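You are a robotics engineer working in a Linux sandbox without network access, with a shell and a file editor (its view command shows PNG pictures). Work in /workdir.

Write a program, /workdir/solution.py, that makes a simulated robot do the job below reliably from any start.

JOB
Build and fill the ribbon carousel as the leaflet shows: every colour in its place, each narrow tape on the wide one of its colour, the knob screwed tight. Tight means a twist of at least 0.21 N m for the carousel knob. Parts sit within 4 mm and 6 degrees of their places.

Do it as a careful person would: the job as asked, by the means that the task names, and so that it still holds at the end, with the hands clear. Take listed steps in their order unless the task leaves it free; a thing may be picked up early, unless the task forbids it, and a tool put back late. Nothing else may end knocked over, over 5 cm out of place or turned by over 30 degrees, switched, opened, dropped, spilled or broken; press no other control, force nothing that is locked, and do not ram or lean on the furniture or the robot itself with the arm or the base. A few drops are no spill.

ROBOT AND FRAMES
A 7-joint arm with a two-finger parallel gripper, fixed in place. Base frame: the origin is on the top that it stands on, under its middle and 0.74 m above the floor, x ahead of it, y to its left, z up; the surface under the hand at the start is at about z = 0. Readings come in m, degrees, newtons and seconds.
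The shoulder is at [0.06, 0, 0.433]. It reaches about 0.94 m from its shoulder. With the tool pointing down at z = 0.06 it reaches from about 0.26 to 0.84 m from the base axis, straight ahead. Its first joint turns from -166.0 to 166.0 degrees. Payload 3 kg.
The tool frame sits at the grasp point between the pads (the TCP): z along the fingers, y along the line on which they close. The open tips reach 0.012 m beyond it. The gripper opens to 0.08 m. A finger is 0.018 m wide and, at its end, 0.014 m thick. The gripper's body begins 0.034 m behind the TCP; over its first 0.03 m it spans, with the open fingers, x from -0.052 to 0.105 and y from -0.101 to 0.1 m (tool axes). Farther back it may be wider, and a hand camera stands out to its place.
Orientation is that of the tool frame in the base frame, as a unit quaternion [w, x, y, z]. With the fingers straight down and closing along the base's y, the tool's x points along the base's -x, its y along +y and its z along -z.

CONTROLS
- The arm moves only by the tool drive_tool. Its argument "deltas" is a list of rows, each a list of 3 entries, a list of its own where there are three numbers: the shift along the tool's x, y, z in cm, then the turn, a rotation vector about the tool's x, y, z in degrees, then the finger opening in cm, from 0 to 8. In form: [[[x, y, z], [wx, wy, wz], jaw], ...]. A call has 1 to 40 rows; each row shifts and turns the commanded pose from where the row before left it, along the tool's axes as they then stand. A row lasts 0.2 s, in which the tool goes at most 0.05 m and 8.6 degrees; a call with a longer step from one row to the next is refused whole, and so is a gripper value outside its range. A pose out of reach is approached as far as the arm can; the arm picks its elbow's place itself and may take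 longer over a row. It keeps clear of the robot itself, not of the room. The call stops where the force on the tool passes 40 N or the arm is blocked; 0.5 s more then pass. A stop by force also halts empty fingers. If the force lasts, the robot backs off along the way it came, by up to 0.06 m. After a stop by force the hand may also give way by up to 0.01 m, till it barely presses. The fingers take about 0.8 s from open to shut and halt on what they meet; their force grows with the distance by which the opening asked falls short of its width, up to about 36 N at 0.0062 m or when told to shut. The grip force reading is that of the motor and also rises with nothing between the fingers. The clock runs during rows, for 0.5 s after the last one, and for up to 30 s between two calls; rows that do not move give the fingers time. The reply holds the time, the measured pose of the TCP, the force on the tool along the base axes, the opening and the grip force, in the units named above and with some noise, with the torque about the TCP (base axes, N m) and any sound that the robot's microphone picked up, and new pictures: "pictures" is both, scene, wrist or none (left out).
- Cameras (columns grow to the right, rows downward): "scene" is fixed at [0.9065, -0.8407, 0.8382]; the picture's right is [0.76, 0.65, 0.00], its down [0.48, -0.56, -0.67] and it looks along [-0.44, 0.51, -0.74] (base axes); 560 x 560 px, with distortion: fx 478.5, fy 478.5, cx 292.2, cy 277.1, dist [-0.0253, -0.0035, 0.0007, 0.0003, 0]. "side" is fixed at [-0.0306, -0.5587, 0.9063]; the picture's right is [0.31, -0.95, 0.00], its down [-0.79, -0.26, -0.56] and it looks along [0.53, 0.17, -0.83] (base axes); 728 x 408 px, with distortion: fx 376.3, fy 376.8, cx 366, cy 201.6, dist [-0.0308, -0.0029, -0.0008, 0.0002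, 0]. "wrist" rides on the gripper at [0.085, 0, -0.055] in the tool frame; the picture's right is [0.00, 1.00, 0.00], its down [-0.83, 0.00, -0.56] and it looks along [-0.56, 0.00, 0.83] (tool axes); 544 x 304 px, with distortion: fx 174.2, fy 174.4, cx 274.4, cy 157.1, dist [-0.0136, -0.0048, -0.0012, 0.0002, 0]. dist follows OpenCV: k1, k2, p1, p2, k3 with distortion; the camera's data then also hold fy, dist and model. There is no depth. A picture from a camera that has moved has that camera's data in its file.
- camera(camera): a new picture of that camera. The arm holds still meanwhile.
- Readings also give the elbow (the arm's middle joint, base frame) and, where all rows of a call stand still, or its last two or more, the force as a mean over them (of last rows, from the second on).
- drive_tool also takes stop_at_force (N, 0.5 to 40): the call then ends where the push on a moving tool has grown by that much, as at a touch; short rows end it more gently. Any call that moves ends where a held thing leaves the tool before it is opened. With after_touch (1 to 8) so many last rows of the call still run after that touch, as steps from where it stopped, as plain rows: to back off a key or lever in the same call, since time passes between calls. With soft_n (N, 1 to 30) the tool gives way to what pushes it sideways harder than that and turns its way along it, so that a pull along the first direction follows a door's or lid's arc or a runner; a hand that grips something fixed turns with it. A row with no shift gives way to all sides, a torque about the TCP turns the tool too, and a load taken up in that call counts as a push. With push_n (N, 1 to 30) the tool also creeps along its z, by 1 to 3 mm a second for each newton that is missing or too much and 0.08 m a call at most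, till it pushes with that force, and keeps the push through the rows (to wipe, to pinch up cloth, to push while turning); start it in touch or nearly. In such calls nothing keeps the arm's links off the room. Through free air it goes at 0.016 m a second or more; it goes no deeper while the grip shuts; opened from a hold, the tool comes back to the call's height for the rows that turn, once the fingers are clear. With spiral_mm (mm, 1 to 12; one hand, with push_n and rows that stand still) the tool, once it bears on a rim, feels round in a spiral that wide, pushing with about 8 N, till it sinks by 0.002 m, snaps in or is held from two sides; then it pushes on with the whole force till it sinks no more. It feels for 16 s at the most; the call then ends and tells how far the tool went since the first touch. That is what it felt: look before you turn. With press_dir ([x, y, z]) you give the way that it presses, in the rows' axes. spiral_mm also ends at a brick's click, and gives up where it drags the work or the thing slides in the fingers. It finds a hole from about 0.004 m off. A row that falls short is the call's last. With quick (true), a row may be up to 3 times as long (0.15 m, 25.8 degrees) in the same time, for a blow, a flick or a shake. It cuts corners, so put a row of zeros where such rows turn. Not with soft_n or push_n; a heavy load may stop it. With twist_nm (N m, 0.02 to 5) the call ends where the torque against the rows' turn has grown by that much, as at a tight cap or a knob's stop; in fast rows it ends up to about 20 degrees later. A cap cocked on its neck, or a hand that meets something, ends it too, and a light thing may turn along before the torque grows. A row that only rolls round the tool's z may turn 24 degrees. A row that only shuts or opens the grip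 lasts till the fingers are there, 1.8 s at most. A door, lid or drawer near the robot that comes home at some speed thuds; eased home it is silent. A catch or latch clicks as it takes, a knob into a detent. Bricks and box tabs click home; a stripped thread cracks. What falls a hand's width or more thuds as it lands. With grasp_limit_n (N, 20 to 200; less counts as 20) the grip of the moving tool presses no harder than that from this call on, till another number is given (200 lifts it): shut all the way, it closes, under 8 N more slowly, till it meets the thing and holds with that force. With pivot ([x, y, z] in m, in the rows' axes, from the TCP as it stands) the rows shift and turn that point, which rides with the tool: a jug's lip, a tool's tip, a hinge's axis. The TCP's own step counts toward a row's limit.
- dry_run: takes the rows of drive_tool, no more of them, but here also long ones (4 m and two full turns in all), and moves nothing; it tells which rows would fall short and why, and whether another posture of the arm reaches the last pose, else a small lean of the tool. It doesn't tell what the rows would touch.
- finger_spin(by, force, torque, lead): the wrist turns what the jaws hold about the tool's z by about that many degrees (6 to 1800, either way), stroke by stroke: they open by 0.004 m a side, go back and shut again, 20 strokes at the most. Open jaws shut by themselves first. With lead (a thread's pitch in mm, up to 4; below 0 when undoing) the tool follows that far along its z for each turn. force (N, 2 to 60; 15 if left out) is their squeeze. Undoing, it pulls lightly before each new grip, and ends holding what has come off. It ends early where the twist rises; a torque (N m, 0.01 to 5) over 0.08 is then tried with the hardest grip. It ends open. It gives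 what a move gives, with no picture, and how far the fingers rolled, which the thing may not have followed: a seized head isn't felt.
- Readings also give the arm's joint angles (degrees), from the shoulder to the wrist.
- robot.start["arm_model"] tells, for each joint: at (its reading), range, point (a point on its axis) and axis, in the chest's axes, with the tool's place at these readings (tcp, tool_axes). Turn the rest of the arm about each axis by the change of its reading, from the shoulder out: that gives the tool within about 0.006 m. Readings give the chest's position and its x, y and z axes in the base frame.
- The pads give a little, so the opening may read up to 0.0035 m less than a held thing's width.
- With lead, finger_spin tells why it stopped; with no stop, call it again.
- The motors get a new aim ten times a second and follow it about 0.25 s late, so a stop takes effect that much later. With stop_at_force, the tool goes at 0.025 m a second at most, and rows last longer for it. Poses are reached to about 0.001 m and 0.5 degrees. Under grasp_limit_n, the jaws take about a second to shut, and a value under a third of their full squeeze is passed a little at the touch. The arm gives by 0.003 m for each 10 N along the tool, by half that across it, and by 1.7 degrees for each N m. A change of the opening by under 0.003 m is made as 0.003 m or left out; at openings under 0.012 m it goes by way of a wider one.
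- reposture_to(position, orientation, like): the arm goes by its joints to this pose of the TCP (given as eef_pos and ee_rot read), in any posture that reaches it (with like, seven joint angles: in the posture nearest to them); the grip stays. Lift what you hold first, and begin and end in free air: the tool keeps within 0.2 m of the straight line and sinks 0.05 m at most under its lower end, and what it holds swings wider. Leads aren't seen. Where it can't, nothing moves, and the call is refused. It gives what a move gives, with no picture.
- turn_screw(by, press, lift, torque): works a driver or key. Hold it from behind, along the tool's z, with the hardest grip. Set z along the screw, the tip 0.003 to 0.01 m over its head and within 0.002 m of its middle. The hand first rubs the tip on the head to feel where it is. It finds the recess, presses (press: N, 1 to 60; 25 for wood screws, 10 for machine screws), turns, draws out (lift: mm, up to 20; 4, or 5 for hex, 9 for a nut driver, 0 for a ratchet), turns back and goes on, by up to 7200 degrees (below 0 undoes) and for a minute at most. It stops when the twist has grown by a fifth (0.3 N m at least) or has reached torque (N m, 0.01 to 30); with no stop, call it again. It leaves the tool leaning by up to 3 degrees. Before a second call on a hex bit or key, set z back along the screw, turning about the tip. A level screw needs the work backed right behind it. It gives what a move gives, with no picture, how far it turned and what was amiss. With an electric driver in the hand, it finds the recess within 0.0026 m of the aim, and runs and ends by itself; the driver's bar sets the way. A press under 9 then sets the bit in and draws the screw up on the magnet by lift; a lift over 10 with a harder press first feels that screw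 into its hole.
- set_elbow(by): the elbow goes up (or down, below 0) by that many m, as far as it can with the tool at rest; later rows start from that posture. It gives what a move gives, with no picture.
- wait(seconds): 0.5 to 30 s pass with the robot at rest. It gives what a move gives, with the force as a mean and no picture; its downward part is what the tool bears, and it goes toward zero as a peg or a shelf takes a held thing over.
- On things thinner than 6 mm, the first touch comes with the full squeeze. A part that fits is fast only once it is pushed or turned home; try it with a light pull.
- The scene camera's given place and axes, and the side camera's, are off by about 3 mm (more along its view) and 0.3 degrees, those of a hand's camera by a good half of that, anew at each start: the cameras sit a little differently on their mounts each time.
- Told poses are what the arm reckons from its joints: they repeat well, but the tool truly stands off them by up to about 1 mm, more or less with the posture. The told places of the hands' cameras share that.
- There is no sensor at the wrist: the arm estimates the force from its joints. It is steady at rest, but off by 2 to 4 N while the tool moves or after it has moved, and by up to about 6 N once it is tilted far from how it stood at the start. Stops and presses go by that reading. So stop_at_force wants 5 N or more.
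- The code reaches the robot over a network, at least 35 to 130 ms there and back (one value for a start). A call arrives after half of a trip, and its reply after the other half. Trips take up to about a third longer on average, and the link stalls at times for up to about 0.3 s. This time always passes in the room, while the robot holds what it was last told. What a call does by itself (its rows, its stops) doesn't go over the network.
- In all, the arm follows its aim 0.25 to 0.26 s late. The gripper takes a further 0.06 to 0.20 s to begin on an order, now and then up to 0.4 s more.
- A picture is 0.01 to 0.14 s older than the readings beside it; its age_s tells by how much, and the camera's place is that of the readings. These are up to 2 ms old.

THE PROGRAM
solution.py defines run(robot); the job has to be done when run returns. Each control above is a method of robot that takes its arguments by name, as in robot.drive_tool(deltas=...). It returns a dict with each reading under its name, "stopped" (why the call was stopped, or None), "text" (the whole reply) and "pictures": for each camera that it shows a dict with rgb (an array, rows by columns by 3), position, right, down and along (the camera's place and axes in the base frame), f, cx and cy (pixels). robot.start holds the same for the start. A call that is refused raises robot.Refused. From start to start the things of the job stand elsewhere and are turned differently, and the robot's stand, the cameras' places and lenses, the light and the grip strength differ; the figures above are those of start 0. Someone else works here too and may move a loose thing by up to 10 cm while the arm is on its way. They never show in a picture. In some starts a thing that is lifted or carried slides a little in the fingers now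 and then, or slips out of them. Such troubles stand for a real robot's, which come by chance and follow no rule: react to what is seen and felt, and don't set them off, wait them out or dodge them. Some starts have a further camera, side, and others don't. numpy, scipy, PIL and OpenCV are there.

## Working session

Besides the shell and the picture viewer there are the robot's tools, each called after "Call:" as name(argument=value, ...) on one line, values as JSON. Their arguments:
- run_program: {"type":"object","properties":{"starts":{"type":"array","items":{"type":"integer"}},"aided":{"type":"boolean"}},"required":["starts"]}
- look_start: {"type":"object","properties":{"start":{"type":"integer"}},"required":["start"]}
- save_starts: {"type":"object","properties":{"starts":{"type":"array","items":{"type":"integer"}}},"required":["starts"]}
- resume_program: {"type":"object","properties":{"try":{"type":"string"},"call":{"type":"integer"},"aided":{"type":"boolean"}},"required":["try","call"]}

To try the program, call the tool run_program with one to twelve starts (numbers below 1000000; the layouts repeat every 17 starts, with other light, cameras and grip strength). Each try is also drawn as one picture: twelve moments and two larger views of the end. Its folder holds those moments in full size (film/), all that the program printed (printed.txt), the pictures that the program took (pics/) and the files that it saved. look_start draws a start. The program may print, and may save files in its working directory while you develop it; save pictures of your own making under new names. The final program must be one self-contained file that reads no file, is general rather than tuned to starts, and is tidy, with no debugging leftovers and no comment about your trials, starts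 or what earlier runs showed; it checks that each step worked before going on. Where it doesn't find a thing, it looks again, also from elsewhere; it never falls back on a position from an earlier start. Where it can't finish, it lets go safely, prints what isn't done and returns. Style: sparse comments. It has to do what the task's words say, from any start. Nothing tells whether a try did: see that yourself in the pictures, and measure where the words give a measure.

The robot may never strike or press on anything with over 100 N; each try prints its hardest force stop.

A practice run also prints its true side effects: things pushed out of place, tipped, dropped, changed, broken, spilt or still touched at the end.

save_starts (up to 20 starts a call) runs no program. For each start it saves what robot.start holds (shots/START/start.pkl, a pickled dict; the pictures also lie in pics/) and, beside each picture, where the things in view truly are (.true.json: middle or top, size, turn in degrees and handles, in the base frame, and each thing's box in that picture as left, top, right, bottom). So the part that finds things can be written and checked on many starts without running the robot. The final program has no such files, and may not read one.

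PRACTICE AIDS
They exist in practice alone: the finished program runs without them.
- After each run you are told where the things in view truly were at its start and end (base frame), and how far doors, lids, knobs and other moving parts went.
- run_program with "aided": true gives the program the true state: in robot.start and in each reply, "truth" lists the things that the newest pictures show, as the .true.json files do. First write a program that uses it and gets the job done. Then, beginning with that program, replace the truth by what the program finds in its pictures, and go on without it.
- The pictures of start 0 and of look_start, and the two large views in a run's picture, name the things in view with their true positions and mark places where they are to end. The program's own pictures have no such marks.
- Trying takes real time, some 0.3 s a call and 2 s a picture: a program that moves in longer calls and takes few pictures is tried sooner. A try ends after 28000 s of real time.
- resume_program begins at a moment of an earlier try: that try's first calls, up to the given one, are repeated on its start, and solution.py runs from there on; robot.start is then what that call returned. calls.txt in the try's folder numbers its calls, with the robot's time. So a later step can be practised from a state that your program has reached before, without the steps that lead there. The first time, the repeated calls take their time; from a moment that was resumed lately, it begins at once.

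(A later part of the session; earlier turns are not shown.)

```bash
cd /workdir; cat src/a_head.py src/z_debug.py
```

```text
"""Builds and fills the ribbon carousel: dowels, spools, deck, tapes, sleeve and knob."""
import copy
import math
from collections import namedtuple
from functools import cached_property
from itertools import groupby

import cv2
import numpy as np
from scipy.optimize import linear_sum_assignment
from scipy.sparse.csgraph import dijkstra
from scipy.spatial.transform import Rotation

MM = 0.001
X, Y, Z = np.eye(3)
MAT_TOP = 0.009


class Trouble(Exception):
    """A step did not work."""


class HemmedIn(Trouble):
    """The hand has no way to a part."""


# ---------------------------------------------------------------- geometry

def unit(v):
    return v / (np.linalg.norm(v, axis=-1, keepdims=True) + 1e-12)


def turn(vector):
    """Rotation matrix of a rotation vector in degrees."""
    return Rotation.from_rotvec(np.asarray(vector, float), degrees=True).as_matrix()


def rotvec(R):
    return Rotation.from_matrix(R).as_rotvec(degrees=True)


def angle(a, b):
    return math.degrees(math.acos(np.clip(unit(a) @ unit(b), -1, 1)))


def bearing(v):
    return math.degrees(math.atan2(v[1], v[0]))


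def swing(a, b):
    """Shortest rotation that takes direction a to b."""
    axis = np.cross(a, b)
    if np.linalg.norm(axis) < 1e-9:
        axis = np.cross(a, X if abs(a[0]) < 0.9 else Y)
    return turn(unit(axis) * angle(a, b))


def circle(radius, z, count, start=0.0):
    a = start + np.arange(count) * 2 * np.pi / count
    return np.c_[radius * np.cos(a), radius * np.sin(a), np.full(count, z)]


def lattice(*ranges):
    return np.stack(np.meshgrid(*ranges, indexing="ij"), -1).reshape(-1, len(ranges))


def span(half, step):
    n = int(half / step)
    return np.arange(-n, n + 1) * step


def ramp(value, low, high):
    return np.clip((value - low) / (high - low), 0, 1)


class Pose:
    def __init__(self, p=(0, 0, 0), R=np.eye(3)):
        self.p, self.R = np.array(p, float), np.array(R, float)

    def __call__(self, points):
        return np.asarray(points) @ self.R.T + self.p

    def __matmul__(self, other):
        return Pose(self(other.p), self.R @ other.R)

    def local(self, points):
        return (np.asarray(points) - self.p) @ self.R

    def inverse(self):
        return Pose(-self.p @ self.R, self.R.T)

    def shifted(self, by):
        return Pose(self.p + by, self.R)

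    @property
    def axis(self):
        return self.R[:, 2]


def alike(a, b, shift, spin):
    return np.linalg.norm(a.p - b.p) < shift and np.linalg.norm(rotvec(a.R @ b.R.T)) < spin


# ---------------------------------------------------------------- shapes

class Lathe:
    """A turned body, in mm: its outline as (radius, height) from the foot up."""

    def __init__(self, outline, bore=0.0, at=(0, 0), soft=(), marks=()):
        self.r, self.z = np.array(outline, float).T * MM
        self.bore, self.at = bore * MM, np.array([at[0], at[1], 0]) * MM
        self.soft, self.top, self.broad = soft, self.z[-1], self.r[-1] > 0.02
        self.marks = [np.array(m, float) * MM for m in marks]
        if bore:
            self.marks += [np.array([0, 0, self.bore, z]) for z in self.z[[0, -1]]]

    def holds(self, points, margin):
        r = np.hypot(points[..., 0] - self.at[0], points[..., 1] - self.at[1])
        z = points[..., 2]
        solid = (r < np.interp(z, self.z, self.r) - margin) & (z > self.z[0] + margin) & (z < self.z[-1] - margin)
        return solid & (r > self.bore + margin) if self.bore else solid

    def distance(self, points):
        side = np.hypot(points[..., 0] - self.at[0], points[..., 1] - self.at[1]) - self.r.max()
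        over = np.maximum(points[..., 2] - self.z[-1], self.z[0] - points[..., 2])
        return np.hypot(np.maximum(side, 0), np.maximum(over, 0)) + np.minimum(np.maximum(side, over), 0)

    def skin(self):
        rings = [(np.interp(z, self.z, self.r), z) for z in np.linspace(*self.z[[0, -1]], 2 + int(np.ptp(self.z) / 0.008))]
        rings += [(r, self.z[-1]) for r in np.arange(self.r[-1] - 0.008, 0, -0.008)]
        return np.vstack([circle(r, z, int(np.clip(r / MM, 8, 72))) for r, z in rings]) + self.at

    def edges(self, eye, step):
        """Points and tangents of the rims and limbs that an eye at that place would see as lines."""
        eye = eye - self.at
        normals = np.c_[np.r_[0, np.diff(self.z), 0], np.r_[-1, -np.diff(self.r), 1]]
        points, tangents = [], []
        rings = [(0, 0, r, z) for r, z in zip(self.r, self.z)] + self.marks
        for i, (x, y, r, z) in enumerate(rings):
            out = circle(1, 0, int(np.clip(2 * np.pi * r / step, 10, 90)))
            ring = out * r + (x, y, z)
            if i in self.soft:
                facing = [((out * nr + Z * nz) * (eye - ring)).sum(1) for nr, nz in normals[i:i + 2]]
                keep = facing[0] * facing[1] < 0
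                out, ring = out[keep], ring[keep]
            points.append(ring)
            tangents.append(np.c_[-out[:, 1], out[:, 0], out[:, 2]])
        for r0, r1, z0, z1 in zip(self.r, self.r[1:], self.z, self.z[1:]):
            cos = (r0 + (r1 - r0) / max(z1 - z0, 1e-6) * (eye[2] - z0)) / (math.hypot(*eye[:2]) + 1e-9)
            if z1 - z0 < 0.5 * MM or abs(cos) >= 1:
                continue
            count = max(1, round((z1 - z0) / step))
            for a in math.atan2(eye[1], eye[0]) + np.array([1, -1]) * math.acos(cos):
                out = np.array([math.cos(a), math.sin(a), 0])
                along = out * (r1 - r0) + Z * (z1 - z0)
                points.append(out * r0 + Z * z0 + np.outer((np.arange(count) + 0.5) / count, along))
                tangents.append(np.tile(unit(along), (count, 1)))
        return np.vstack(points) + self.at, np.vstack(tangents)


class Block:
    """A box between two corners, in mm."""

    def __init__(self, low, high):
        self.low, self.high = np.array(low) * MM, np.array(high) * MM
        self.top, self.broad = self.high[2], True
        self.levels = [self.high[2]] + [self.low[2]] * (high[2] - low[2] > 10)

    def holds(self, points, margin):
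        return ((points > self.low + margin) & (points < self.high - margin)).all(-1)

    def distance(self, points):
        out = np.maximum(self.low - points, points - self.high)
        return np.linalg.norm(np.maximum(out, 0), axis=-1) + np.minimum(out.max(-1), 0)

    def skin(self):
        step = max(0.006, (self.high - self.low).max() / 32)
        xs, ys = (np.linspace(a, b, 2 + int((b - a) / step)) for a, b in zip(self.low[:2], self.high[:2]))
        return lattice(xs, ys, self.high[2:])

    def edges(self, eye, step):
        points, tangents = [], []
        for k in (0, 1):
            ranges = [(self.low[0], self.high[0]), (self.low[1], self.high[1]), self.levels]
            ranges[k] = np.arange(self.low[k] + step / 2, self.high[k], 2 * step)
            points.append(lattice(*ranges))
            tangents.append(np.tile(np.eye(3)[k], (len(points[-1]), 1)))
        return np.vstack(points), np.vstack(tangents)


class Shape:
    """Bodies about the foot of an upright axis; they are painted outside the radius `plain` (mm)."""

    def __init__(self, bodies, radius, height, plain=0.0):
        self.bodies = bodies
        self.radius, self.height, self.plain = radius * MM, height * MM, plain * MM
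        self.middle = Z * self.height / 2
        self.size = math.hypot(self.radius, self.height / 2)

    def holds(self, points, margin=0.0):
        return np.any([body.holds(points, margin) for body in self.bodies], axis=0)

    def distance(self, points):
        return np.min([body.distance(points) for body in self.bodies], axis=0)

    @cached_property
    def skin(self):
        return np.vstack([body.skin() for body in self.bodies])

    def edges(self, eye, step):
        parts = [body.edges(eye, step) for body in self.bodies]
        return np.vstack([p for p, _ in parts]), np.vstack([t for _, t in parts])

    def resting(self, place, R, floor):
        """The pose, turned by R, whose middle is over `place` and which touches the floor."""
        cos = R[2, 2]
        sin = math.sqrt(max(0.0, 1 - cos * cos))
        lathe = self.bodies[0]
        lowest = (lathe.z * cos - lathe.r * sin).min() if isinstance(lathe, Lathe) else 0.0
        middle = R @ self.middle
        return Pose([place[0] - middle[0], place[1] - middle[1], floor - lowest], R)


HOLES = circle(62, 0, 4)[:, :2]
PEGS = circle(54, 0, 4, np.pi / 4)[:, :2]
RACK_HOLES = np.outer((-67.5, -22.5, 22.5, 67.5), X) * MM

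DISC = Lathe([(92.5, 9), (92.5, 21)], soft=(0,), marks=[(x, y, 4.25, 21) for x, y in HOLES])
BASE = Shape([DISC, Lathe([(12, 21), (12, 53)]), Lathe([(4, 53), (4, 132), (2.4, 135)], soft=(1,))], 92.5, 135)
DECK = Shape([Lathe([(80, 0), (80, 5.5)], soft=(0,), marks=[(x, y, 5.5, 5.5) for x, y in HOLES]),
              Lathe([(10.9, 5.5), (10.9, 35)], bore=4.5)]
             + [Lathe([(14.4, 5.5), (14.4, 47.3), (12, 50.9)], at=at, soft=(1,)) for at in PEGS], 80, 51)
DOWEL = Shape([Lathe([(3.2, 0), (4.8, 2.5), (4.8, 55.5), (3.2, 58)], soft=(1, 2))], 5, 58)
SPOOL = Shape([Lathe([(26, 0), (26, 26)], bore=5.5, marks=[(0, 0, 14.2, 0), (0, 0, 14.2, 26)])], 26, 26, plain=14.2)
WIDE = Shape([Lathe([(22, 0), (22, 25)], bore=15)], 22, 25, plain=17)
NARROW = Shape([Lathe([(22, 0), (22, 15)], bore=15)], 22, 15, plain=17)
SLEEVE = Shape([Lathe([(11, 0), (11, 33.8)], bore=4.4)], 11, 33.8, plain=5)
KNOB = Shape([Lathe([(9, 0), (9, 15.2), (13.6, 15.3), (15.6, 19), (15.6, 30.6), (12.5, 33.2), (6.2, 35)],
                    soft=range(1, 7))], 15.6, 35)
RACK = Shape([Block((-80, -13, 0), (80, 13, 16))] + [Lathe([(5.4, 15.8), (5.4, 16)], at=at / MM) for at in RACK_HOLES], 81, 16)
MAT = Shape([Block((-380, -225, -9), (380, 105, 0))], 440, 0)



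LOG = []


def debug(*a):
    def short(x):
        if isinstance(x, np.ndarray):
            return np.round(x, 4 if np.abs(x).max() < 0.95 and x.size == 3 and x[2] > 0.005 and abs(x[0]) > 0.1 else 2).tolist()
        return round(float(x), 3) if isinstance(x, (float, np.floating)) else x
    with open("log.txt", "a") as f:
        print(*map(short, a), file=f)


def _slim(view):
    return dict(rgb=np.uint8(view.rgb), told=(view.told.p, view.told.R), camera=(view.camera.p, view.camera.R), f=view.f,
                centre=view.centre, dist=view.dist, gain=view.gain,
                hand=view.hand and (view.hand.pose.p, view.hand.pose.R, view.hand.opening))


def _state(job):
    t = lambda p: p and (p.p, p.R)
    b = job.bench
    return dict(truth=job.robot.truth, base=t(b.base), mat=t(b.mat), leaflet=t(b.leaflet), rack=t(b.rack),
                parts=[(t(p.pose), p.mounted, p.racked) for p in b.parts],
                held=job.held and (b.parts.index(job.held.part), t(job.held.pose)))


def keep(part, what, view, job):
    import pickle
    LOG.append(0)
    with open("shots.pkl", "ab") as f:
        pickle.dump((part.name, what, [_slim(view)], _state(job)), f)


def keep_survey(views, job, part=None):
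    import pickle
    with open("shots.pkl", "ab") as f:
        pickle.dump((part.name if part else "all", "survey", [_slim(v) for v in views], {**_state(job), "last": part and part.last}), f)


class Counted:
    def __init__(self, robot):
        import pickle, os
        self.robot, self.start, self.Refused, self.calls, self.time = robot, dict(robot.start), robot.Refused, 0, 0.0
        self.saved, self.truth = None, None
        if robot.start.get("time", 1) > 0.5:
            self.saved = pickle.load(open("/workdir/resume.pkl", "rb"))
            self.calls = self.saved["calls"]
            self.start = {**self.saved["start"], **{k: v for k, v in robot.start.items() if k != "pictures"}}
            self.first = self.saved["start"]
        else:
            self.first = {k: v for k, v in self.start.items()}

    def __getattr__(self, name):
        def call(**k):
            self.calls += 1
            reply = getattr(self.robot, name)(**k)
            self.time = reply.get("time", self.time)
            self.truth = reply.get("truth") or self.truth
            if "passed its limit" in (reply.get("stopped") or ""):
                debug("FORCE40", name, self.calls, {x: y for x, y in k.items() if x != "deltas"})
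            return reply
        return call


def checkpoint(job, tag):
    import pickle
    a, t = job.arm, lambda p: (p.p, p.R)
    debug(f"== {tag} call {job.robot.calls} t {job.robot.time}")
    with open("marks.pkl", "ab") as f:
        pickle.dump(dict(tag=tag, calls=job.robot.calls, state=_state(job), mount=t(a.mount), gain=a.gain, aim=t(a.aim), jaw=a.jaw,
                         lens=t(a.lens), last=[p.last for p in job.bench.parts], start=None if "first" in LOG else job.robot.first), f)
    LOG.append("first")


def resume(job):
    s = job.robot.saved
    if not s:
        return False
    P = lambda t: t and Pose(*t)
    a, b = job.arm, job.bench
    a.chain = Chain(s["start"])
    job.planner.chain = a.chain
    a.mount, a.gain, a.aim, a.jaw, a.lens = P(s["mount"]), s["gain"], P(s["aim"]), s["jaw"], P(s["lens"])
    job.planner.shunned = []
    b.base, b.mat, b.leaflet, b.rack = (P(s["state"][k]) for k in ("base", "mat", "leaflet", "rack"))
    for p, (po, m, r), last in zip(b.parts, s["state"]["parts"], s["last"]):
        p.pose, p.mounted, p.racked, p.last = P(po), m, r, last
    return True


DROPS = {}


def mishap(job, part):
    import zlib
    a = job.arm
    rng = np.random.default_rng(zlib.crc32((part.name + str(SALT) + str(np.round(job.robot.first["eef_pos"], 3))).encode()))
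    chance = DROPS.get(part.name.split()[0], DROPS.get(part.name.split()[-1], 0))
    if part.name in LOG or rng.random() >= chance:
        return
    LOG.append(part.name)
    way = (job.bench.base.p - a.aim.p) * (1, 1, 0)
    far = max(0.0, min(rng.uniform(-0.05, 0.16), np.linalg.norm(way) - 0.05 - (0.2 if part.shape is DECK else 0)))
    up = min(far, 0.06)
    tilt = 0 if part.shape is DECK or rng.random() < 0.6 else 25
    a.move(Pose(a.aim.p + Z * (up + 0.015 * (tilt > 0)), a.aim.R @ turn(Y * -tilt)))
    a.move(a.aim.shifted(unit(way) * far * 0.7))
    debug("DROP", part.name, far, tilt, a.aim.p)
    a.jaw = job.held.width + PLAY
    a.move(a.aim.shifted(unit(way) * far * 0.3 + Z * 0.003), pace=0.012)
    a.grip(0)
    job.check_hold()


SALT = 0
STOP_AFTER = None
```

```bash
cd /workdir; cat src/c_world.py
```

```text
# ---------------------------------------------------------------- the kit

class Part:
    """A loose part: `seat` is its foot in the carousel base's axes (mm), `grip` the height it is taken at,
    `entry` how far over its seat it first meets its pin or hole."""

    def __init__(self, name, shape, paint, seat, grip, entry, width=None):
        self.name, self.shape, self.paint = name, shape, paint
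        self.seat, self.grip, self.entry = np.array(seat) * MM, grip * MM, entry * MM
        self.width = width * MM if width else 2 * shape.radius
        self.pose = self.last = None
        self.blanks = []
        self.racked, self.mounted, self.tight = shape is DOWEL, False, shape is not KNOB

    @property
    def reversible(self):
        return self.shape not in (DECK, KNOB)

    def miss(self):
        """Notes that the part is not where it was believed to be."""
        self.last = self.pose(self.shape.middle) if self.pose else self.last
        self.pose = None
        self.blanks.append(self.last)


def leaflet_parts():
    """The leaflet's steps in order. Seen from its reader, x runs to the right and y away."""
    spools = dict(zip(("red", "purple", "orange", "teal"), HOLES))
    tapes = dict(zip(("pink", "blue", "yellow", "green"), PEGS))
    return ([Part(f"dowel {i + 1}", DOWEL, "wood", (*at, 6), 38, 15) for i, at in enumerate(HOLES)]
            + [Part(f"{c} spool", SPOOL, c, (*spools[c], 21), 15, 43) for c in ("teal", "orange", "purple", "red")]
            + [Part("deck", DECK, None, (0, 0, 53.6), 27, 81.5, width=22)]
            + [Part(f"{name} {c} tape", shape, c, (*tapes[c], z), grip, 104.6 - z)
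               for name, shape, z, grip in (("wide", WIDE, 59.5, 16), ("narrow", NARROW, 84.5, 14.2))
               for c in ("green", "yellow", "blue", "pink")]
            + [Part("sleeve", SLEEVE, "white", (0, 0, 89), 24, 46),
               Part("knob", KNOB, "brown", (0, 0, 123), 24.5, 12)])


def joined(pieces, like):
    """One shape from (shape, offset) pairs."""
    bodies = []
    for shape, offset in pieces:
        for body in map(copy.copy, shape.bodies):
            if isinstance(body, Lathe):
                body.at, body.z = body.at + (*offset[:2], 0), body.z + offset[2]
                body.marks = [mark + (0, 0, 0, offset[2]) for mark in body.marks]
            bodies.append(body)
    return Shape(bodies, like.radius / MM, like.height / MM)


LEAFLET = Shape([Block((-210, -297, -6), (210, 0, 0))], 370, 0)
LEAFLET_INK = [(x, y) for x in (-150, -50, 50, 150) for y in (-78, -168)] + [(-100, -245), (100, -250)]
LABEL = Block((-362, -215, 0), (-252, -190, 40))
STAND = Shape([Block((-200, -150, 0), (152, 250, 102)), Lathe([(85, 100), (85, 330)], at=(60, 0))], 320, 330)


def upright(shape, place, floor, heading=0.0):
    return shape.resting(place, turn(Z * heading), floor)


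def level(pose):
    """The pose laid flat on the mat."""
    return Pose((*pose.p[:2], MAT_TOP), turn(Z * bearing(pose.R[:, 0])))


def best(found, otherwise=None):
    """The (score, pose) with the highest score."""
    return max(found, key=lambda item: item[0], default=(0.0, otherwise))


def peaks(image, count, spacing):
    top = (image >= cv2.dilate(image, np.ones((spacing, spacing), np.uint8))) & (image > 0.02)
    rows, columns = np.nonzero(top)
    order = np.argsort(-image[rows, columns])[:count]
    return list(zip(rows[order], columns[order]))


class Bench:
    """What is believed to stand where."""

    def __init__(self):
        self.parts = leaflet_parts()
        self.base = self.mat = self.rack = self.leaflet = None

    def find_base(self, view):
        """Finds the white disc together with the mat around it."""
        disc = Shape([Lathe([(92.5, 9), (92.5, 21)], soft=(0,))], 92.5, 21)
        tiles = [upright(disc, place, MAT_TOP) for place in lattice(span(0.9, 0.08), span(0.9, 0.08))
                 if 0.2 < np.linalg.norm(place) < 0.9]
        found = []
        for _, pose in scan(disc, None, tiles, [view], 0.042, 0.003)[:4]:
            pose = fit(disc, pose, [view], UPRIGHT)
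            mats = [Pose(pose.p, turn(Z * heading)) for heading in range(0, 360, 2)]
            score, mat = best(scan(MAT, None, mats, [view], 0.03, 0.005), mats[0])
            mat = fit(MAT, mat, [view], UPRIGHT, reaches=(5, 3, 2, 2))
            found.append((min(rate(disc, None, pose, [view]) or 0, 2 * score), pose, mat))
        score, pose, mat = max(found, key=lambda item: item[0], default=(0, None, None))
        if score > 0.3:
            self.mat, self.base = level(mat), level(Pose(pose.p, mat.R))
        return score > 0.3

    def find_mat(self, views):
        self.mat = level(fit(MAT, self.mat, views, UPRIGHT, self.things(), reaches=(12, 8, 5, 3, 2, 2)))

    def find_leaflet(self, views):
        """Finds the leaflet by its pictures; it leans back behind the mat."""
        ink = np.c_[np.array(LEAFLET_INK) * MM, np.zeros(len(LEAFLET_INK))]
        blots = (ink[:, None] + circle(0.012, 0, 6)).reshape(-1, 3)
        paper = (ink[:, None] + X * np.array([[-0.043], [0.043]])).reshape(-1, 3)
        feet = self.mat(lattice(span(0.2, 0.005), 0.17 + span(0.06, 0.004), [-MAT_TOP]))
        lights = [np.log(cv2.GaussianBlur(view.rgb.min(2), (0, 0), 1.5) + 10) for view in views]
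        darks = [np.minimum(cv2.morphologyEx(light, cv2.MORPH_BLACKHAT, np.ones((41, 41), np.uint8)), 0.6)
                 * view.uncovered([]) for light, view in zip(lights, views)]
        found = []
        for heading in range(-15, 16, 2):
            R = self.mat.R @ turn(Z * heading) @ turn(X * 63)
            tops = feet + R @ Y * 0.297
            on, off = (sum(view.read(dark, view.project(tops[:, None] + points @ R.T)).mean(1) for view, dark in zip(views, darks))
                       for points in (blots, paper))
            found.append(((on - off).max(), Pose(tops[(on - off).argmax()], R)))
        fits = [fit(LEAFLET, pose, views, UPRIGHT, reaches=(9, 6, 4, 3, 2, 2))
                for _, pose in sorted(found, key=lambda item: -item[0])[:5]]
        self.leaflet = max(fits, key=lambda pose: rate(LEAFLET, None, pose, views) or 0.0)

    def white_balance(self, views):
        spots = self.base(np.vstack([circle(r, 0.021, 16, 0.2) for r in (0.045, 0.08)]))
        colours = np.vstack([view.read(view.rgb, view.project(spots)[None])[0] for view in views])
        colours = colours[(colours.max(1) < 252) & (colours.mean(1) > 60)]
        if len(colours) < 6:
            return np.ones(3)
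        return np.median(colours.mean(1, keepdims=True) / colours * (1.01, 1.0, 0.98), axis=0)

    def overhang(self, points):
        """How far points lie outside the mat (below 0: inside)."""
        mat, local = MAT.bodies[0], self.mat.local(points)[..., :2]
        return np.maximum(mat.low[:2] - local, local - mat.high[:2]).max(-1)

    def floor(self, points):
        """Height of the table, the mat or the highest broad thing under each point."""
        floor = MAT_TOP * (self.overhang(points) < 0)
        for shape, pose in self.things(fixed=True):
            local = pose.local(points) * (1, 1, 0)
            for body in shape.bodies:
                if body.broad:
                    floor = np.maximum(floor, (pose.p[2] + body.top) * (body.distance(local + Z * (body.top - MM)) < 0))
        return floor

    def stances(self, shape, place, lying=False):
        """The ways in which a shape can rest about a place."""
        floors = set(self.floor(place + np.vstack([circle(0.011, 0, 8), 0 * Z])).round(4))
        if lying:
            sides = [turn(Z * heading) @ turn(Y * (80 if shape is KNOB else 90))
                     for heading in range(0, 360 if shape is KNOB else 180, 10 if shape is DOWEL else 15)]
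            return [shape.resting(place, R, z) for z in floors for R in sides]
        if shape is DOWEL:
            floors |= {z - 0.0155 for z in floors if z > 2 * MAT_TOP}
        headings = range(0, 90, 8) if shape is DECK else [0]
        poses = [upright(shape, place, z, heading) for z in floors for heading in headings]
        beyond = self.overhang(place)
        if 0.02 < shape.radius < 0.03 and -0.012 < beyond < shape.radius + 0.005:
            out = unit(self.overhang(place + 1e-4 * np.eye(3)) - beyond)
            poses.append(shape.resting(place, turn(np.cross(Z, out) * 18), 0.0))
        return poses

    def spots(self, shape, paint, views, count, near=None, lying=False):
        """Places where the views show a blob of the paint, about the shape's size, that no known thing explains."""
        step = 0.004
        xs, ys = span(0.56, step), np.arange(-0.264, 0.29, step)
        grid = self.mat(lattice(xs, ys, [0.0])).reshape(len(xs), len(ys), 3)
        grid[..., 2] = self.floor(grid) + (0.004 if shape is DECK else shape.radius if lying else 0.6 * shape.height)
        size = min(max(shape.radius, 0.008), 0.05) / step
        total, weights = 0.0, 0.5
        for view in views:
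            pixels = view.project(grid)
            table = view.uncovered([(LEAFLET, self.leaflet), (STAND, Pose())])
            free = view.free(paint) * table
            tint = view.read(view.paint(paint) * free, pixels)
            tint = cv2.GaussianBlur(tint, (0, 0), 0.6 * size, borderType=cv2.BORDER_CONSTANT)
            flanks = [np.roll(tint, k, (0, 1)) + np.roll(tint, -k, (0, 1))
                      for k in np.int32(np.round(circle(2.2 * size, 0, 12)[:6, :2]))]
            blobs = tint - (np.min if shape is DOWEL else np.max)(flanks, axis=0) / 2
            if shape in (SLEEVE, KNOB):
                clutter = view.read(view.clutter() * view.free(None) * table, pixels)
                blobs = np.maximum(blobs, 0) + 0.3 * cv2.GaussianBlur(clutter, (0, 0), size)
            weight = view.read(free, pixels) * np.minimum(view.f[0] / 500 / np.linalg.norm(grid - view.camera.p, axis=2), 2)
            total, weights = total + weight * blobs, weights + weight
        blobs = np.float32(total / weights) * (self.overhang(grid) < 0.15)
        if near is not None:
            blobs[np.linalg.norm(grid[..., :2] - near[:2], axis=-1) > 0.2] = 0
        places = [grid[i] for i in peaks(blobs, count, 2 * int(size) + 3)]
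        return places + (list(self.rack(RACK_HOLES)) if shape is DOWEL and self.rack else [])

    def plates(self, views):
        """Places where the views show the deck's rim or its wood."""
        plate = Shape(DECK.bodies[:1], 80, 5.5)
        tiles = [upright(plate, place, MAT_TOP) for place in self.mat(lattice(span(0.41, 0.08), span(0.17, 0.08) - 0.04, [0.0]))]
        rims = scan(plate, None, tiles, views, 0.042, 0.003, self.things())
        return [pose.p for _, pose in rims[:5]] + self.spots(DECK, "wood", views, 2)

    def sighting(self, shape, paint, views, stances, half=0.014, slack=None):
        """The best pose that comes of fitting some stances to the nearest views, with its score."""
        middle = stances[0](shape.middle)
        others = [thing for thing in self.things() if np.linalg.norm(thing[1].p - middle) < 0.25]
        views = [view for view in views if view.hand and view.frames(view.project(middle), -5)]
        views = sorted(views, key=lambda view: np.linalg.norm(view.camera.p - middle))[:3]
        found = []
        for _, pose in scan(shape, paint, stances, views, half, max(0.002, half / 20), others)[:2]:
            pose = fit(shape, pose, views, slack or (UPRIGHT if pose.axis[2] > 0.999 else TILTED), others, (2.5, 1.5, 1.5))
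            score = (rate(shape, paint, pose, views, others) or 0.0) * self.trust(shape, pose, others)
            found.append((score, self.bedded(shape, pose)))
        return best(found, stances[0])

    def bedded(self, shape, pose):
        """The pose, raised if the thing seems to reach into what it lies on."""
        middle = pose(shape.middle)
        sunk = self.floor(middle) + shape.radius - middle[2]
        return pose.shifted(Z * sunk) if abs(pose.axis[2]) < 0.1 and 0 < sunk < 0.003 else pose

    def trust(self, shape, pose, others):
        """Less than 1 inside other things, and on the mat's white label."""
        trust = 1.0
        if shape is SLEEVE and LABEL.distance(self.mat.local(pose(shape.middle))) < 0.008:
            trust = 0.75 if abs(pose.axis[2]) > 0.6 else 0.4
        waist = pose(np.vstack([circle(shape.radius * 0.9, shape.height * share, 16) for share in (0.35, 0.5, 0.65)]))
        inside = np.any([other.holds(at.local(waist), 1.5 * MM) for other, at in others] + [waist[:, 2] < -2 * MM], axis=0)
        return trust * (1 - 0.7 * ramp(inside.mean(), 0.05, 0.3) * (len(shape.bodies) == 1))

    def leaning(self, shape, paint, views, pose):
        """The best sighting about a pose for a thing that leans on another, or on the mat's edge."""
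        middle = pose(shape.middle)
        gaps = [other.distance(at.local(middle)) for other, at in self.things()] + [abs(self.overhang(middle))]
        if min(gaps) > shape.size + 0.004:
            return 0.0, pose
        turns = [turn(way) @ pose.R for tilt in (20, 40) for way in circle(tilt, 0, 8)] + [pose.R]
        stances = [Pose(middle + Z * rise - R @ shape.middle, R) for R in turns for rise in (0.002, 0.01)]
        score, pose = self.sighting(shape, paint, views, stances, 0.01, LOOSE)
        return score - 0.05, pose

    def sightings(self, part, views, near=None, toppled=False):
        """Where a part may be; less likely where it was sought in vain. If it may have toppled, it may lie or lean."""
        shape, paint = part.shape, part.paint
        half = 0.05 if shape is DECK else 0.022 if shape is DOWEL else 0.014
        found = [self.sighting(shape, paint, views, self.stances(shape, place, lying), half)
                 for lying in ((False, True) if toppled and shape is not DECK else (False,))
                 for place in (self.plates(views) if shape is DECK else
                               self.spots(shape, paint, views, 8 if shape in (SLEEVE, KNOB) else 3, near, lying))]
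        if toppled and best(found)[0] < SURE:
            found += [self.leaning(shape, paint, views, pose) for _, pose in sorted(found, key=lambda item: -item[0])[:3]]
        return [(score * 0.6 ** sum(np.linalg.norm(pose(shape.middle) - place) < 0.02 for place in part.blanks), pose)
                for score, pose in found]

    def find_rack(self, views, near=None):
        """Finds the rack with the dowels that still stand in it; it is tried first where it was."""
        dowels = [(part, at) for part, at in zip(self.parts, RACK_HOLES) if part.racked]
        shape = joined([(RACK, (0, 0, 0))] + [(DOWEL, at) for _, at in dowels], RACK)
        before, self.rack = self.rack, None
        for part, _ in dowels:
            part.pose = None
        score, pose = best([self.sighting(shape, None, views, [before], half) for half in (0.0, 0.014) if before])
        if score < CLEAR:
            headings = bearing((before or self.mat).R[:, 0]) + span(31, 6)
            views = [view.besides(self.things()) for view in views]
            score, pose = best([self.sighting(shape, None, views, [upright(shape, place, MAT_TOP, h) for h in headings], 0.04)
                                for place in self.spots(RACK, "wood", views, 6, near)])
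        debug("  rack", score, before and pose and (pose.p - before.p) * 1000)
        if score > CLEAR:
            self.rack = level(pose)
            for part, at in dowels:
                part.pose = self.rack @ Pose(at)

    def refit(self, part, views, half=0.016):
        """Fits a part near where it is believed to be; its place is forgotten if it isn't there."""
        if part.racked:
            return self.find_rack(views, part.pose.p)
        shape, paint = part.shape, part.paint
        if shape is DOWEL and max(view.patches(shape, part.pose, self.things(part))[2] for view in views) < 0.55:
            return debug("  hidden")
        before, part.pose, part.last = part.pose, None, part.pose(shape.middle)
        views = [view.besides([thing for thing in self.things() if np.linalg.norm(thing[1].p - before.p) < 0.15])
                 for view in views]
        score, pose = best([self.sighting(shape, paint, views, [before], within, UPRIGHT) for within in (0.0, half)])
        found = [(score + 0.02, pose), self.sighting(shape, paint, views, self.stances(shape, part.last), half)]
        if best(found)[0] < GOOD and shape is not DECK:
            found.append(self.sighting(shape, paint, views, self.stances(shape, part.last, lying=True), half + 0.004))
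        if FAINT < best(found)[0] < SURE:
            score, pose = self.leaning(shape, paint, views, before)
            found.append(((score - 0.03) * (score > GOOD + 0.05), pose))
        score, pose = best(found)
        debug("  spot", part.name, score, (pose.p - before.p) * 1000, pose.p, angle(pose.axis, Z))
        if score > (FAINT if np.linalg.norm(pose(shape.middle) - part.last) < 0.004 else CLEAR):
            part.pose = pose

    def review(self, target, views):
        """Checks the neighbours of a part, lest one of them has been moved into the fingers' way."""
        for part in self.parts:
            if part is target or not part.pose or part.racked or np.linalg.norm(part.pose.p - target.pose.p) > 0.16:
                continue
            score, share = views[0].match(part.shape, part.paint, part.pose, others=self.things(part))
            if share > 0.8 and score[0] < FAINT:
                self.refit(part, views)
                if part.pose is None:
                    self.share_out([part], views, FAIR, part.last)

    def tell_twins(self, part, views):
        """If the tape in sight is the other one of its colour, the two trade places."""
        twin = next((p for p in self.parts if p.paint == part.paint and p is not part and not p.mounted), None)
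        if part.shape in (WIDE, NARROW) and twin:
            before, part.pose = part.pose, None
            lying = abs(before.axis[2]) < 0.6
            own, other = (self.sighting(p.shape, p.paint, views, self.stances(p.shape, before(part.shape.middle), lying))
                          for p in (part, twin))
            debug("  twins", own[0], other[0])
            part.pose, twin.pose = (twin.pose, other[1]) if other[0] > own[0] + 0.03 else (before, twin.pose)

    def share_out(self, parts, views, least, near=None, toppled=False):
        """Gives the things seen to the parts that they resemble most."""
        views = [view.besides(self.things()) for view in views]
        places, table = [], {}
        for i, part in enumerate(parts):
            for score, pose in self.sightings(part, views, near, toppled):
                middle = pose(part.shape.middle)[:2]
                j = next((j for j, at in enumerate(places) if np.linalg.norm(at - middle) < 0.025), len(places))
                if j == len(places):
                    places.append(middle)
                table[i, j] = best([table.get((i, j), (0.0, None)), (score, pose)])
        scores = np.zeros((len(parts), len(places)))
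        for key, (score, _) in table.items():
            scores[key] = score
        for i, j in zip(*linear_sum_assignment(-np.where(scores > least, scores, 0))):
            if scores[i, j] < 0.6: debug("stock", parts[i].name, np.sort(scores[i])[::-1][:3].round(2), scores[i, j])
            if scores[i, j] > least:
                parts[i].pose = table[i, j][1]

    def take_stock(self, views, least):
        """Looks for all things whose places aren't known, the big ones first; true if none is missing."""
        missing = [part for part in self.parts if not (part.mounted or part.pose or part.racked)]
        for shapes in ([DECK], [SPOOL, WIDE, NARROW], [RACK], [KNOB, SLEEVE]):
            if RACK in shapes and self.rack is None:
                self.find_rack(views)
            self.share_out([part for part in missing if part.shape in shapes], views, least, toppled=KNOB in shapes)
        return all(part.pose or part.mounted for part in self.parts)

    def seat(self, part):
        return Pose(self.base(part.seat), self.base.R)

    def on_pin(self, part, views):
        """Fits a part on its seat or, if it isn't clearly there, anywhere up its pin."""
        others, found = self.things(fixed=True), []
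        for lift in np.arange(0, part.entry + 0.005, 0.003 if part.shape is KNOB else 0.006):
            pose = fit(part.shape, self.seat(part).shifted(Z * lift), views, Slack((0.5, 0.5, 1), (0.5, 0.5, 0.5)), others)
            found.append((rate(part.shape, part.paint, pose, views, others) or 0.0, pose))
            if found[0][0] > GOOD and part.shape is not KNOB:
                break
        return best(found)

    def over_seat(self, part, place, within):
        return np.linalg.norm((place - self.seat(part).p)[:2]) < within

    def carousel(self):
        return joined([(BASE, (0, 0, 0))] + [(part.shape, part.seat) for part in self.parts if part.mounted], BASE)

    def things(self, *without, fixed=False):
        """The carousel, the rack and, unless only the fixed are asked for, the loose parts, as (shape, pose)."""
        things = [(self.carousel(), self.base)] + ([(RACK, self.rack)] if self.rack else [])
        loose = [part for part in self.parts if part.pose and not part.mounted and part not in without]
        return things + ([] if fixed else [(part.shape, part.pose) for part in loose])

    def cloud(self, *without, near=None):
        """Points on the outside of all things but the given parts."""
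        things = self.things(*without) + [(LEAFLET, self.leaflet), (STAND, Pose())]
        points = np.vstack([pose(shape.skin) for shape, pose in things])
        return points if near is None else points[np.linalg.norm(points - near, axis=1) < 0.36]
```

```bash
cd /workdir; cat src/e_plan.py
```

```text
# ---------------------------------------------------------------- planning

# Boxes of the hand for y >= 0, in mm of the tool frame; the finger's count from its pad.
FINGER = np.array([[(-9.5, 0, -8), (9.5, 15, 12)], [(-10.5, 0, -20), (10.5, 21, -8)],
                   [(-10.5, 0, -34), (10.5, 27, -20)]]) * MM
PALM = np.array([[(-22, -1, -50), (22, 102, -34)], [(-31, -1, -110), (31, 102, -50)],
                 [(-52, -1, -110), (-20, 17, -56)], [(20, -1, -100), (70, 16, -50)],
                 [(68, -1, -80), (108, 16, -40)], [(-50, -1, -260), (50, 50, -110)]]) * MM
CORNERS = lattice((0, 1), (0, 1), (0, 1))
# Balls that fill the arm's links, in mm: along a joint's axis, along the next one's, radius.
FOREARM = np.array([(0, 80, 55), (-60, 88, 38), (-110, 80, 38), (-160, 55, 45), (-210, 10, 60), (0, 0, 55)]) * MM
WRIST = np.array([(0, -140, 50), (0, -85, 50)]) * MM
COLUMN = np.array([(-260, 0, 70), (-200, 0, 62), (-140, 0, 62), (-80, 0, 62), (0, -65, 63), (0, 0, 63), (0, 65, 63)]) * MM
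# What the arm keeps clear of: the carousel before its deck is on, and after.
HALF_BUILT = Shape([Lathe([(88, 0), (88, 66)]), Lathe([(6, 66), (6, 137)])], 88, 137)
BUILT = Shape([Lathe([(88, 0), (88, 106)]), Lathe([(16, 106), (16, 160)])], 88, 160)
STAND_OFF = 0.075
BERTH = 0.02
PLAY = 0.014
# What it costs to stand a part on the mat before it can be mounted, and to lay it elsewhere first.
DETOUR, LONG_DETOUR = 6, 20

Plan = namedtuple("Plan", "cost tool ready joints target", defaults=[None])


class Held(namedtuple("Held", "part pose")):
    """A part and its pose in the tool's axes."""

    @property
    def endwise(self):
        return abs(self.pose.axis[1]) > 0.7

    @property
    def width(self):
        return self.part.shape.height if self.endwise else self.part.width


def hand_boxes(opening):
    boxes = np.concatenate([FINGER + Y * opening / 2, PALM])
    boxes[len(FINGER):, 0, 1] = -boxes[len(FINGER):, 1, 1]
    return boxes


def room(tool, opening, cloud, held=None, enough=0.03):
    """Least distance from the hand, and what it holds, to a cloud of points."""
    points = tool.local(cloud)
    points = points[(np.abs(points[:, :2]) < 0.11 + enough).all(1)]
    least = enough
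    if held:
        shape = held.part.shape
        own = held.pose.local(points)
        least = shape.distance(own[np.linalg.norm(own - shape.middle, axis=1) < shape.size + enough]).min(initial=least)
    points[:, 1] = np.abs(points[:, 1])
    points = points[points[:, 2] < 0.012 + enough]
    for low, high in hand_boxes(opening):
        least = np.linalg.norm(np.maximum(np.maximum(low - points, points - high), 0), axis=1).min(initial=least)
    return least


def cheapest(options, assess):
    """The best plan among (least cost, option) pairs; `assess` gives a plan with the further cost, or None."""
    best = None
    for cost, option in sorted(options, key=lambda item: item[0]):
        if best and cost >= best.cost - 0.05:
            break
        plan = assess(option, best.cost - cost if best else np.inf)
        if plan and (not best or cost + plan.cost < best.cost):
            best = plan._replace(cost=cost + plan.cost)
    return best


class Planner:
    """Chooses grasps, places and ways that keep the hand and the arm off everything on the bench."""

    def __init__(self, bench, arm):
        self.bench, self.arm, self.chain = bench, arm, arm.chain
        self.shunned = []

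    def headroom(self, tool, opening):
        boxes = hand_boxes(opening)
        corners = (boxes[:, None, 0] + CORNERS * (boxes[:, None, 1] - boxes[:, None, 0])).reshape(-1, 3)
        corners = tool(np.vstack([corners, corners * (1, -1, 1)]))
        return (corners[:, 2] - MAT_TOP * (self.bench.overhang(corners) < 0.004)).min()

    def arm_room(self, joints):
        """Least distance from the forearm and the wrist to the leaflet, the carousel, the kit and the robot's column."""
        _, points, axes = self.chain.forward(joints)
        balls = np.vstack([points[5] + FOREARM[:, :2] @ axes[4:6], points[6] + WRIST[:, :2] @ axes[5:7]])
        column = points[0] + COLUMN[:, :2] @ axes[:2]
        carousel = BUILT if any(part.mounted and part.shape is DECK for part in self.bench.parts) else HALF_BUILT
        gaps = [LEAFLET.distance(self.bench.leaflet.local(balls)) - 0.002,
                carousel.distance(self.bench.base.local(balls)), balls[:, 2] - 0.06,
                (np.linalg.norm(balls[:, None] - column, axis=2) - COLUMN[:, 2]).min(1)]
        return (np.min(gaps, axis=0) - np.r_[FOREARM[:, 2], WRIST[:, 2]]).min()

    def postures(self, tool, ready):
        """Plan for working at `tool`, coming from `ready`; None if the arm can't do both in one posture."""
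        there = self.chain.solve(tool)
        joints = None if there is None else self.chain.solve(ready, there)
        if joints is None or np.abs(joints - there).max() > 50:
            return None
        free = min(self.arm_room(posture) for posture in (there, joints))
        if free < 0.014:
            return None
        failures = sum(alike(ready, pose, 0.035, 25) for pose in self.shunned)
        cost = np.abs(joints - self.arm.joints).max() / 500 + 2 * ramp(free, 0.04, 0.014) + 5 * failures
        return Plan(cost + max(map(self.chain.strain, (there, joints))), tool, ready, joints)

    def side_holds(self, part, awkward):
        """Ways to take a part by its sides, as (cost, tool pose). The awkward ones are many more, and askew."""
        shape, pose = part.shape, part.pose
        lying = abs(pose.axis[2]) < 0.6
        leans = np.array([30, 35, 40, 45, 55, 62, 68, 75, 90] if lying else [0, 10, 18, 25, 30, 35, 40, 46, 52])
        if awkward and not lying:
            leans = np.r_[leans, 58, 64, 70]
        spins = np.array([0, 20, -20, 180, 200, 160]) if lying else np.arange(0, 360, 10)
        drops = np.array([0, -4, 4, 9, 0.45 * shape.height / MM] if lying else [0]) * MM
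        ways = lattice(spins, (*leans, *-leans[leans > 0]), drops[drops < part.grip - 0.004], [0], [0])
        if awkward:
            ways = np.repeat(ways, 5 if lying else 12, 0)
            ways += np.random.default_rng(0).uniform(-1, 1, ways.shape) * ((5, 3, 0.004, 20, 4) if lying else (5, 3, 0, 11, 0))
        for axis in (pose.axis, -pose.axis) if part.reversible else (pose.axis,):
            level = unit(np.cross(Z, axis)) if abs(axis[2]) < 0.995 else unit(np.cross(axis, X))
            for spin, lean, drop, skew, aside in ways:
                closing = turn(axis * spin) @ level
                ahead = turn(closing * lean) @ -axis
                closing, ahead = np.array([closing, ahead]) @ turn(np.cross(closing, axis if lying else ahead) * skew).T
                if ahead[2] > -0.4:
                    continue
                tool = Pose(pose(shape.middle) + axis * (part.grip - drop - shape.height / 2) + closing * aside * MM,
                            np.c_[np.cross(closing, ahead), closing, ahead])
                least = max((self.headroom(tool, part.width + PLAY) - 1.3 * MM) / ahead[2], 0)
                # The pads must reach past a lying part's axis, else they squeeze it out.
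                most = 12 + (9 * abs(ahead @ axis) - 3) / math.sin(math.radians(abs(lean))) if lying else 9 if awkward else 7
                for back in np.arange(least / MM, 13 if shape is DECK else most, 1.5 if lying and shape is DOWEL else 5 if lying else 3):
                    cost = abs(lean) / 15 + back / 3 + abs(drop) / 0.006 + abs(skew) / 5 + 4 * abs(closing[2]) * lying
                    # Seen along the rack, the dowels hide each other.
                    cost += 2 * ramp(abs(closing @ pose.R[:, 1]), 0.6, 0.95) * part.racked
                    yield cost, tool.shifted(-ahead * back * MM)

    def end_holds(self, part):
        """Ways to take a lying part by its ends, as (cost, tool pose); they only serve to lay it elsewhere."""
        shape, pose = part.shape, part.pose
        if abs(pose.axis[2]) > 0.4:
            return
        for way, skew, side, lean in lattice((1, -1), span(12.1, 4), span(6.1, 2), span(21, 10)):
            if abs(side) + shape.height / MM / 2 * abs(math.sin(math.radians(skew))) > 6.5:
                continue
            closing = turn(Z * skew) @ pose.axis * way
            ahead = turn(closing * lean) @ unit(closing * closing[2] - Z)
            R = np.c_[np.cross(closing, ahead), closing, ahead]
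            tool = Pose(pose(shape.middle) + R[:, 0] * side * MM, R)
            least = max((self.headroom(tool, shape.height + PLAY) - 1.3 * MM) / ahead[2], 0)
            for back in np.arange(least / MM, 11, 2):
                yield abs(skew) / 4 + abs(side) / 3 + abs(lean) / 10 + back / 3, tool.shifted(-ahead * back * MM)

    def grasp(self, part, like=None, despite=()):
        """The best way to take a part, with what it will cost to mount it from that hold."""
        cloud = self.bench.cloud(part, *despite, near=part.pose.p)
        own = part.pose(part.shape.skin)
        onward = {}

        def assess(tool, budget):
            jaw = Held(part, tool.inverse() @ part.pose).width + PLAY
            if self.headroom(tool, jaw) < MM or room(tool, jaw, own) < 3 * MM:
                return None
            free = min(room(tool.shifted(-tool.axis * back), jaw, cloud) for back in (0, 0.02, 0.045))
            cost = 5 * ramp(free, 0.013, 0.002) ** 2
            if free < 1.5 * MM or cost > budget:
                return None
            plan = self.postures(tool, tool.shifted(-tool.axis * STAND_OFF))
            if plan is None or plan.cost + cost > budget:
                return None
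            held = in_hand(part, tool)
            key = tuple(np.round(np.r_[held.pose.p / 0.002, held.pose.R[:, ::2].ravel() * 12]))
            if key not in onward:
                mounting = self.berth(held, self.bench.seat(part), part.entry)
                detour = DETOUR if self.settled(held) else LONG_DETOUR
                onward[key] = min(mounting.cost, detour) if mounting else detour
            return plan._replace(cost=plan.cost + cost + onward[key])

        def change(tool):
            return 1.5 * ramp(np.linalg.norm(rotvec(tool.R @ like.R.T)), 3, 10) if like else 0.0

        plans = (cheapest([(cost + change(tool), tool) for cost, tool in holds], assess)
                 for holds in (self.side_holds(part, False), self.end_holds(part), self.side_holds(part, True)))
        return next(filter(None, plans), None)

    def berth(self, held, target, entry, like=None):
        """The best way to bring the held part down onto a target pose."""
        part = held.part
        mounting = np.allclose(target.p, self.bench.seat(part).p, atol=0.005)
        if mounting and (held.endwise or part.shape is KNOB and angle(held.pose.axis, -Z) > 4):
            return None
        cloud = self.bench.cloud(part, near=target.p)
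        drop = fall(held) if mounting else 0.0

        def assess(tool, budget):
            free = room(tool.shifted(Z * drop), held.width + 0.008, cloud) + 0.006 * (drop > 0)
            cost = 4 * ramp(free, 0.012, 0.002) ** 2
            if free < 2 * MM or cost > budget or self.headroom(tool, held.width) < 0.5 * MM:
                return None
            plan = self.postures(tool, tool.shifted(Z * (entry + BERTH)))
            return plan and plan._replace(cost=plan.cost + cost, target=target)

        options = []
        for heading in range(0, 360, 90 if part.shape is DECK and mounting else 10):
            tool = Pose(target.p, target.R @ turn(Z * heading)) @ held.pose.inverse()
            outward = unit(tool.R[:2, 0]) @ unit((target.p - self.bench.base.p)[:2]) if part.seat[:2].any() else 1.0
            change = 1.5 * ramp(np.linalg.norm(rotvec(tool.R @ like.R.T)), 6, 12) if like else 0.0
            options.append((0.3 * (1 - outward) + change, tool))
        return cheapest(options, assess)

    def settled(self, held):
        """The hold with the part as it stands once let go on the mat, or None if the hand can't stand it there.
        From a slanting hold it may be set on its edge, leaning by up to half of what would tip it over."""
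        shape, side = held.part.shape, np.sign(held.pose.axis[0])
        foot = shape.bodies[0].r[0]
        most = math.degrees(math.atan2(foot, shape.height / 2)) / 2
        for lean in np.clip(angle(held.pose.axis, -Z) - 20, 0, most) * np.array([1, 0.5, 0]):
            edge, R = X * foot * side, turn(Y * lean * side)
            pose = held.pose @ Pose(edge - R @ edge, R)
            clear = self.headroom(self.bench.mat @ pose.inverse(), held.width) > MM
            if clear and shape is not DOWEL and angle(pose.axis, -Z) < 56:
                return Held(held.part, pose)
        return None

    def parking(self, held):
        """A plan to put the held part on a free spot of the mat: standing, or else lying where it is better taken."""
        part, shape, mat = held.part, held.part.shape, self.bench.mat
        cloud = self.bench.cloud(part)
        cloud = cloud[cloud[:, 2] < 0.15]
        spots = []
        for place in mat(lattice(span(0.35, 0.025), np.arange(-0.2, 0.09, 0.02), [0.0])):
            free = np.linalg.norm(cloud[:, :2] - place[:2], axis=1).min() - shape.size
            reach = np.linalg.norm((place - self.chain.shoulder)[:2])
            if free > 0.005 and self.bench.overhang(place) < -shape.size:
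                spots.append((3 * ramp(free, 0.08, 0.005) + 20 * max(abs(reach - 0.52) - 0.14, 0)
                              + np.linalg.norm(place - self.arm.pose.p), place))
        spots.sort(key=lambda item: item[0])
        standing = self.settled(held)
        plan = standing and cheapest(spots[:25], lambda place, _: self.berth(standing, Pose(place, mat.R), 0.05))
        if plan:
            return plan

        def assess(target, _):
            trial = copy.copy(part)
            trial.pose = target
            plan = self.berth(held, target, 0.05)
            again = plan and self.grasp(trial)
            return again and plan._replace(cost=max(again.cost - 2 * DETOUR, 0))

        targets = [shape.resting(place, turn(Z * (bearing(self.chain.shoulder - place) + spin)) @ turn(Y * 90), MAT_TOP)
                   for spin in (0, 180, 60, -60, 120, -120) for _, place in spots[:24:6]]
        return cheapest([(i / 3, target) for i, target in enumerate(targets)], assess)

    def vantage(self, place, heading):
        """A free pose with the tool pointing down, as near to the one asked as the arm can manage."""
        cloud = self.bench.cloud()
        inward = unit((self.chain.shoulder - place) * (1, 1, 0))

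        def assess(tool, _):
            return self.postures(tool, tool) if room(tool, self.arm.jaw, cloud) > 0.024 else None

        return cheapest([(abs(spin) / 25 + abs(pull) / 0.05 + up / 0.04,
                          tool_down(place + inward * pull + Z * up, heading + spin))
                         for spin in (0, -20, 20, -45, 45, -90, 90) for pull in (0, 0.04, -0.04, 0.09, -0.09, 0.16, 0.25)
                         for up in (0, 0.04, 0.1)], assess)

    def route(self, goal, held=None):
        """Postures to pass through on the way to the goal posture, or None."""
        cloud = self.bench.cloud(held and held.part)
        opening = max(self.arm.jaw, self.arm.opening)

        def free(joints):
            tool = self.chain.forward(joints)[0]
            low = min(self.headroom(tool, opening), (tool @ held.pose)(held.part.shape.skin)[:, 2].min() if held else 1)
            return min(room(tool, opening, cloud, held), self.arm_room(joints), low / 3)

        def passable(i, j):
            a, b = (self.chain.forward(nodes[k])[0].p for k in (i, j))
            length = np.linalg.norm(a - b) + 0.11 * np.radians(np.abs(nodes[i] - nodes[j]).max())
            shares = np.linspace(0, 1, 3 + int(length / 0.015))[1:-1]
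            for share in sorted(shares, key=lambda s: abs(s - 0.5) % 0.25):
                need = min(0.018, spare[i] - 0.003 + 0.1 * share * length, spare[j] - 0.003 + 0.1 * (1 - share) * length)
                if free(nodes[i] + share * (nodes[j] - nodes[i])) < need:
                    return False
            return True

        nodes = [self.arm.joints, goal]
        spare = list(map(free, nodes))
        if passable(0, 1):
            return self.pieces(nodes[0], goal)
        for seed in (nodes[0], goal, (nodes[0] + goal) / 2):
            tool = self.chain.forward(seed)[0]
            out = unit((tool.p - self.chain.shoulder) * (1, 1, 0))
            for up, pull in lattice((0.025, 0.06, 0.11, 0.18, 0.27), (0, -0.08, 0.08, 0.2)):
                joints = self.chain.solve(tool.shifted(Z * up + out * pull), seed)
                if joints is not None and np.abs(joints - seed).max() < 70 and free(joints) > 0.02:
                    nodes.append(joints)
                    spare.append(0.021)
        places = np.array([self.chain.forward(joints)[0].p for joints in nodes])
        costs = (0.7 + np.abs(np.array(nodes)[:, None] - nodes).max(2) / 40 + 6 * places[:, 2]
                 + 3 * np.linalg.norm(places[:, None] - places, axis=2))
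        costs[0, 1], checked = np.inf, set()
        while True:
            before = dijkstra(costs, indices=0, return_predecessors=True)[1]
            if before[1] < 0:
                return None
            way = [1]
            while way[0]:
                way.insert(0, before[way[0]])
            for leg in zip(way, way[1:]):
                if leg not in checked and not passable(*leg):
                    costs[leg] = np.inf
                    break
                checked.add(leg)
            else:
                return [joints for i, j in zip(way, way[1:]) for joints in self.pieces(nodes[i], nodes[j])]

    def pieces(self, a, b):
        """Cuts a way by the joints into pieces so straight that the robot follows them as they are."""
        start, middle, end = (self.chain.forward(joints)[0].p for joints in (a, (a + b) / 2, b))
        if np.linalg.norm(middle - (start + end) / 2) < 0.12 and middle[2] > min(start[2], end[2]) - 0.035:
            return [b]
        return self.pieces(a, (a + b) / 2) + self.pieces((a + b) / 2, b)


def in_hand(part, tool):
    """How a part sits once the pads have centred and squared it."""
    pose = tool.inverse() @ part.pose
    middle, axis = pose(part.shape.middle) * (1, 0, 1), unit(pose.axis * (1, 0, 1))
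    if Held(part, pose).endwise:
        R = pose.R
    elif part.shape is DECK:
        R = swing(pose.axis, axis) @ pose.R
    else:
        axis = -axis if part.reversible and axis[2] > 0 else axis
        R = np.c_[np.cross(Y, axis), Y, axis]
    return Held(part, Pose(middle - R @ part.shape.middle, R))


def fall(held):
    """How far over its seat a part has to be let go, lest the pin that it goes on meets the palm."""
    return max(0.0, (held.pose(Z * held.part.entry)[2] + 0.029) / held.pose.axis[2])
```

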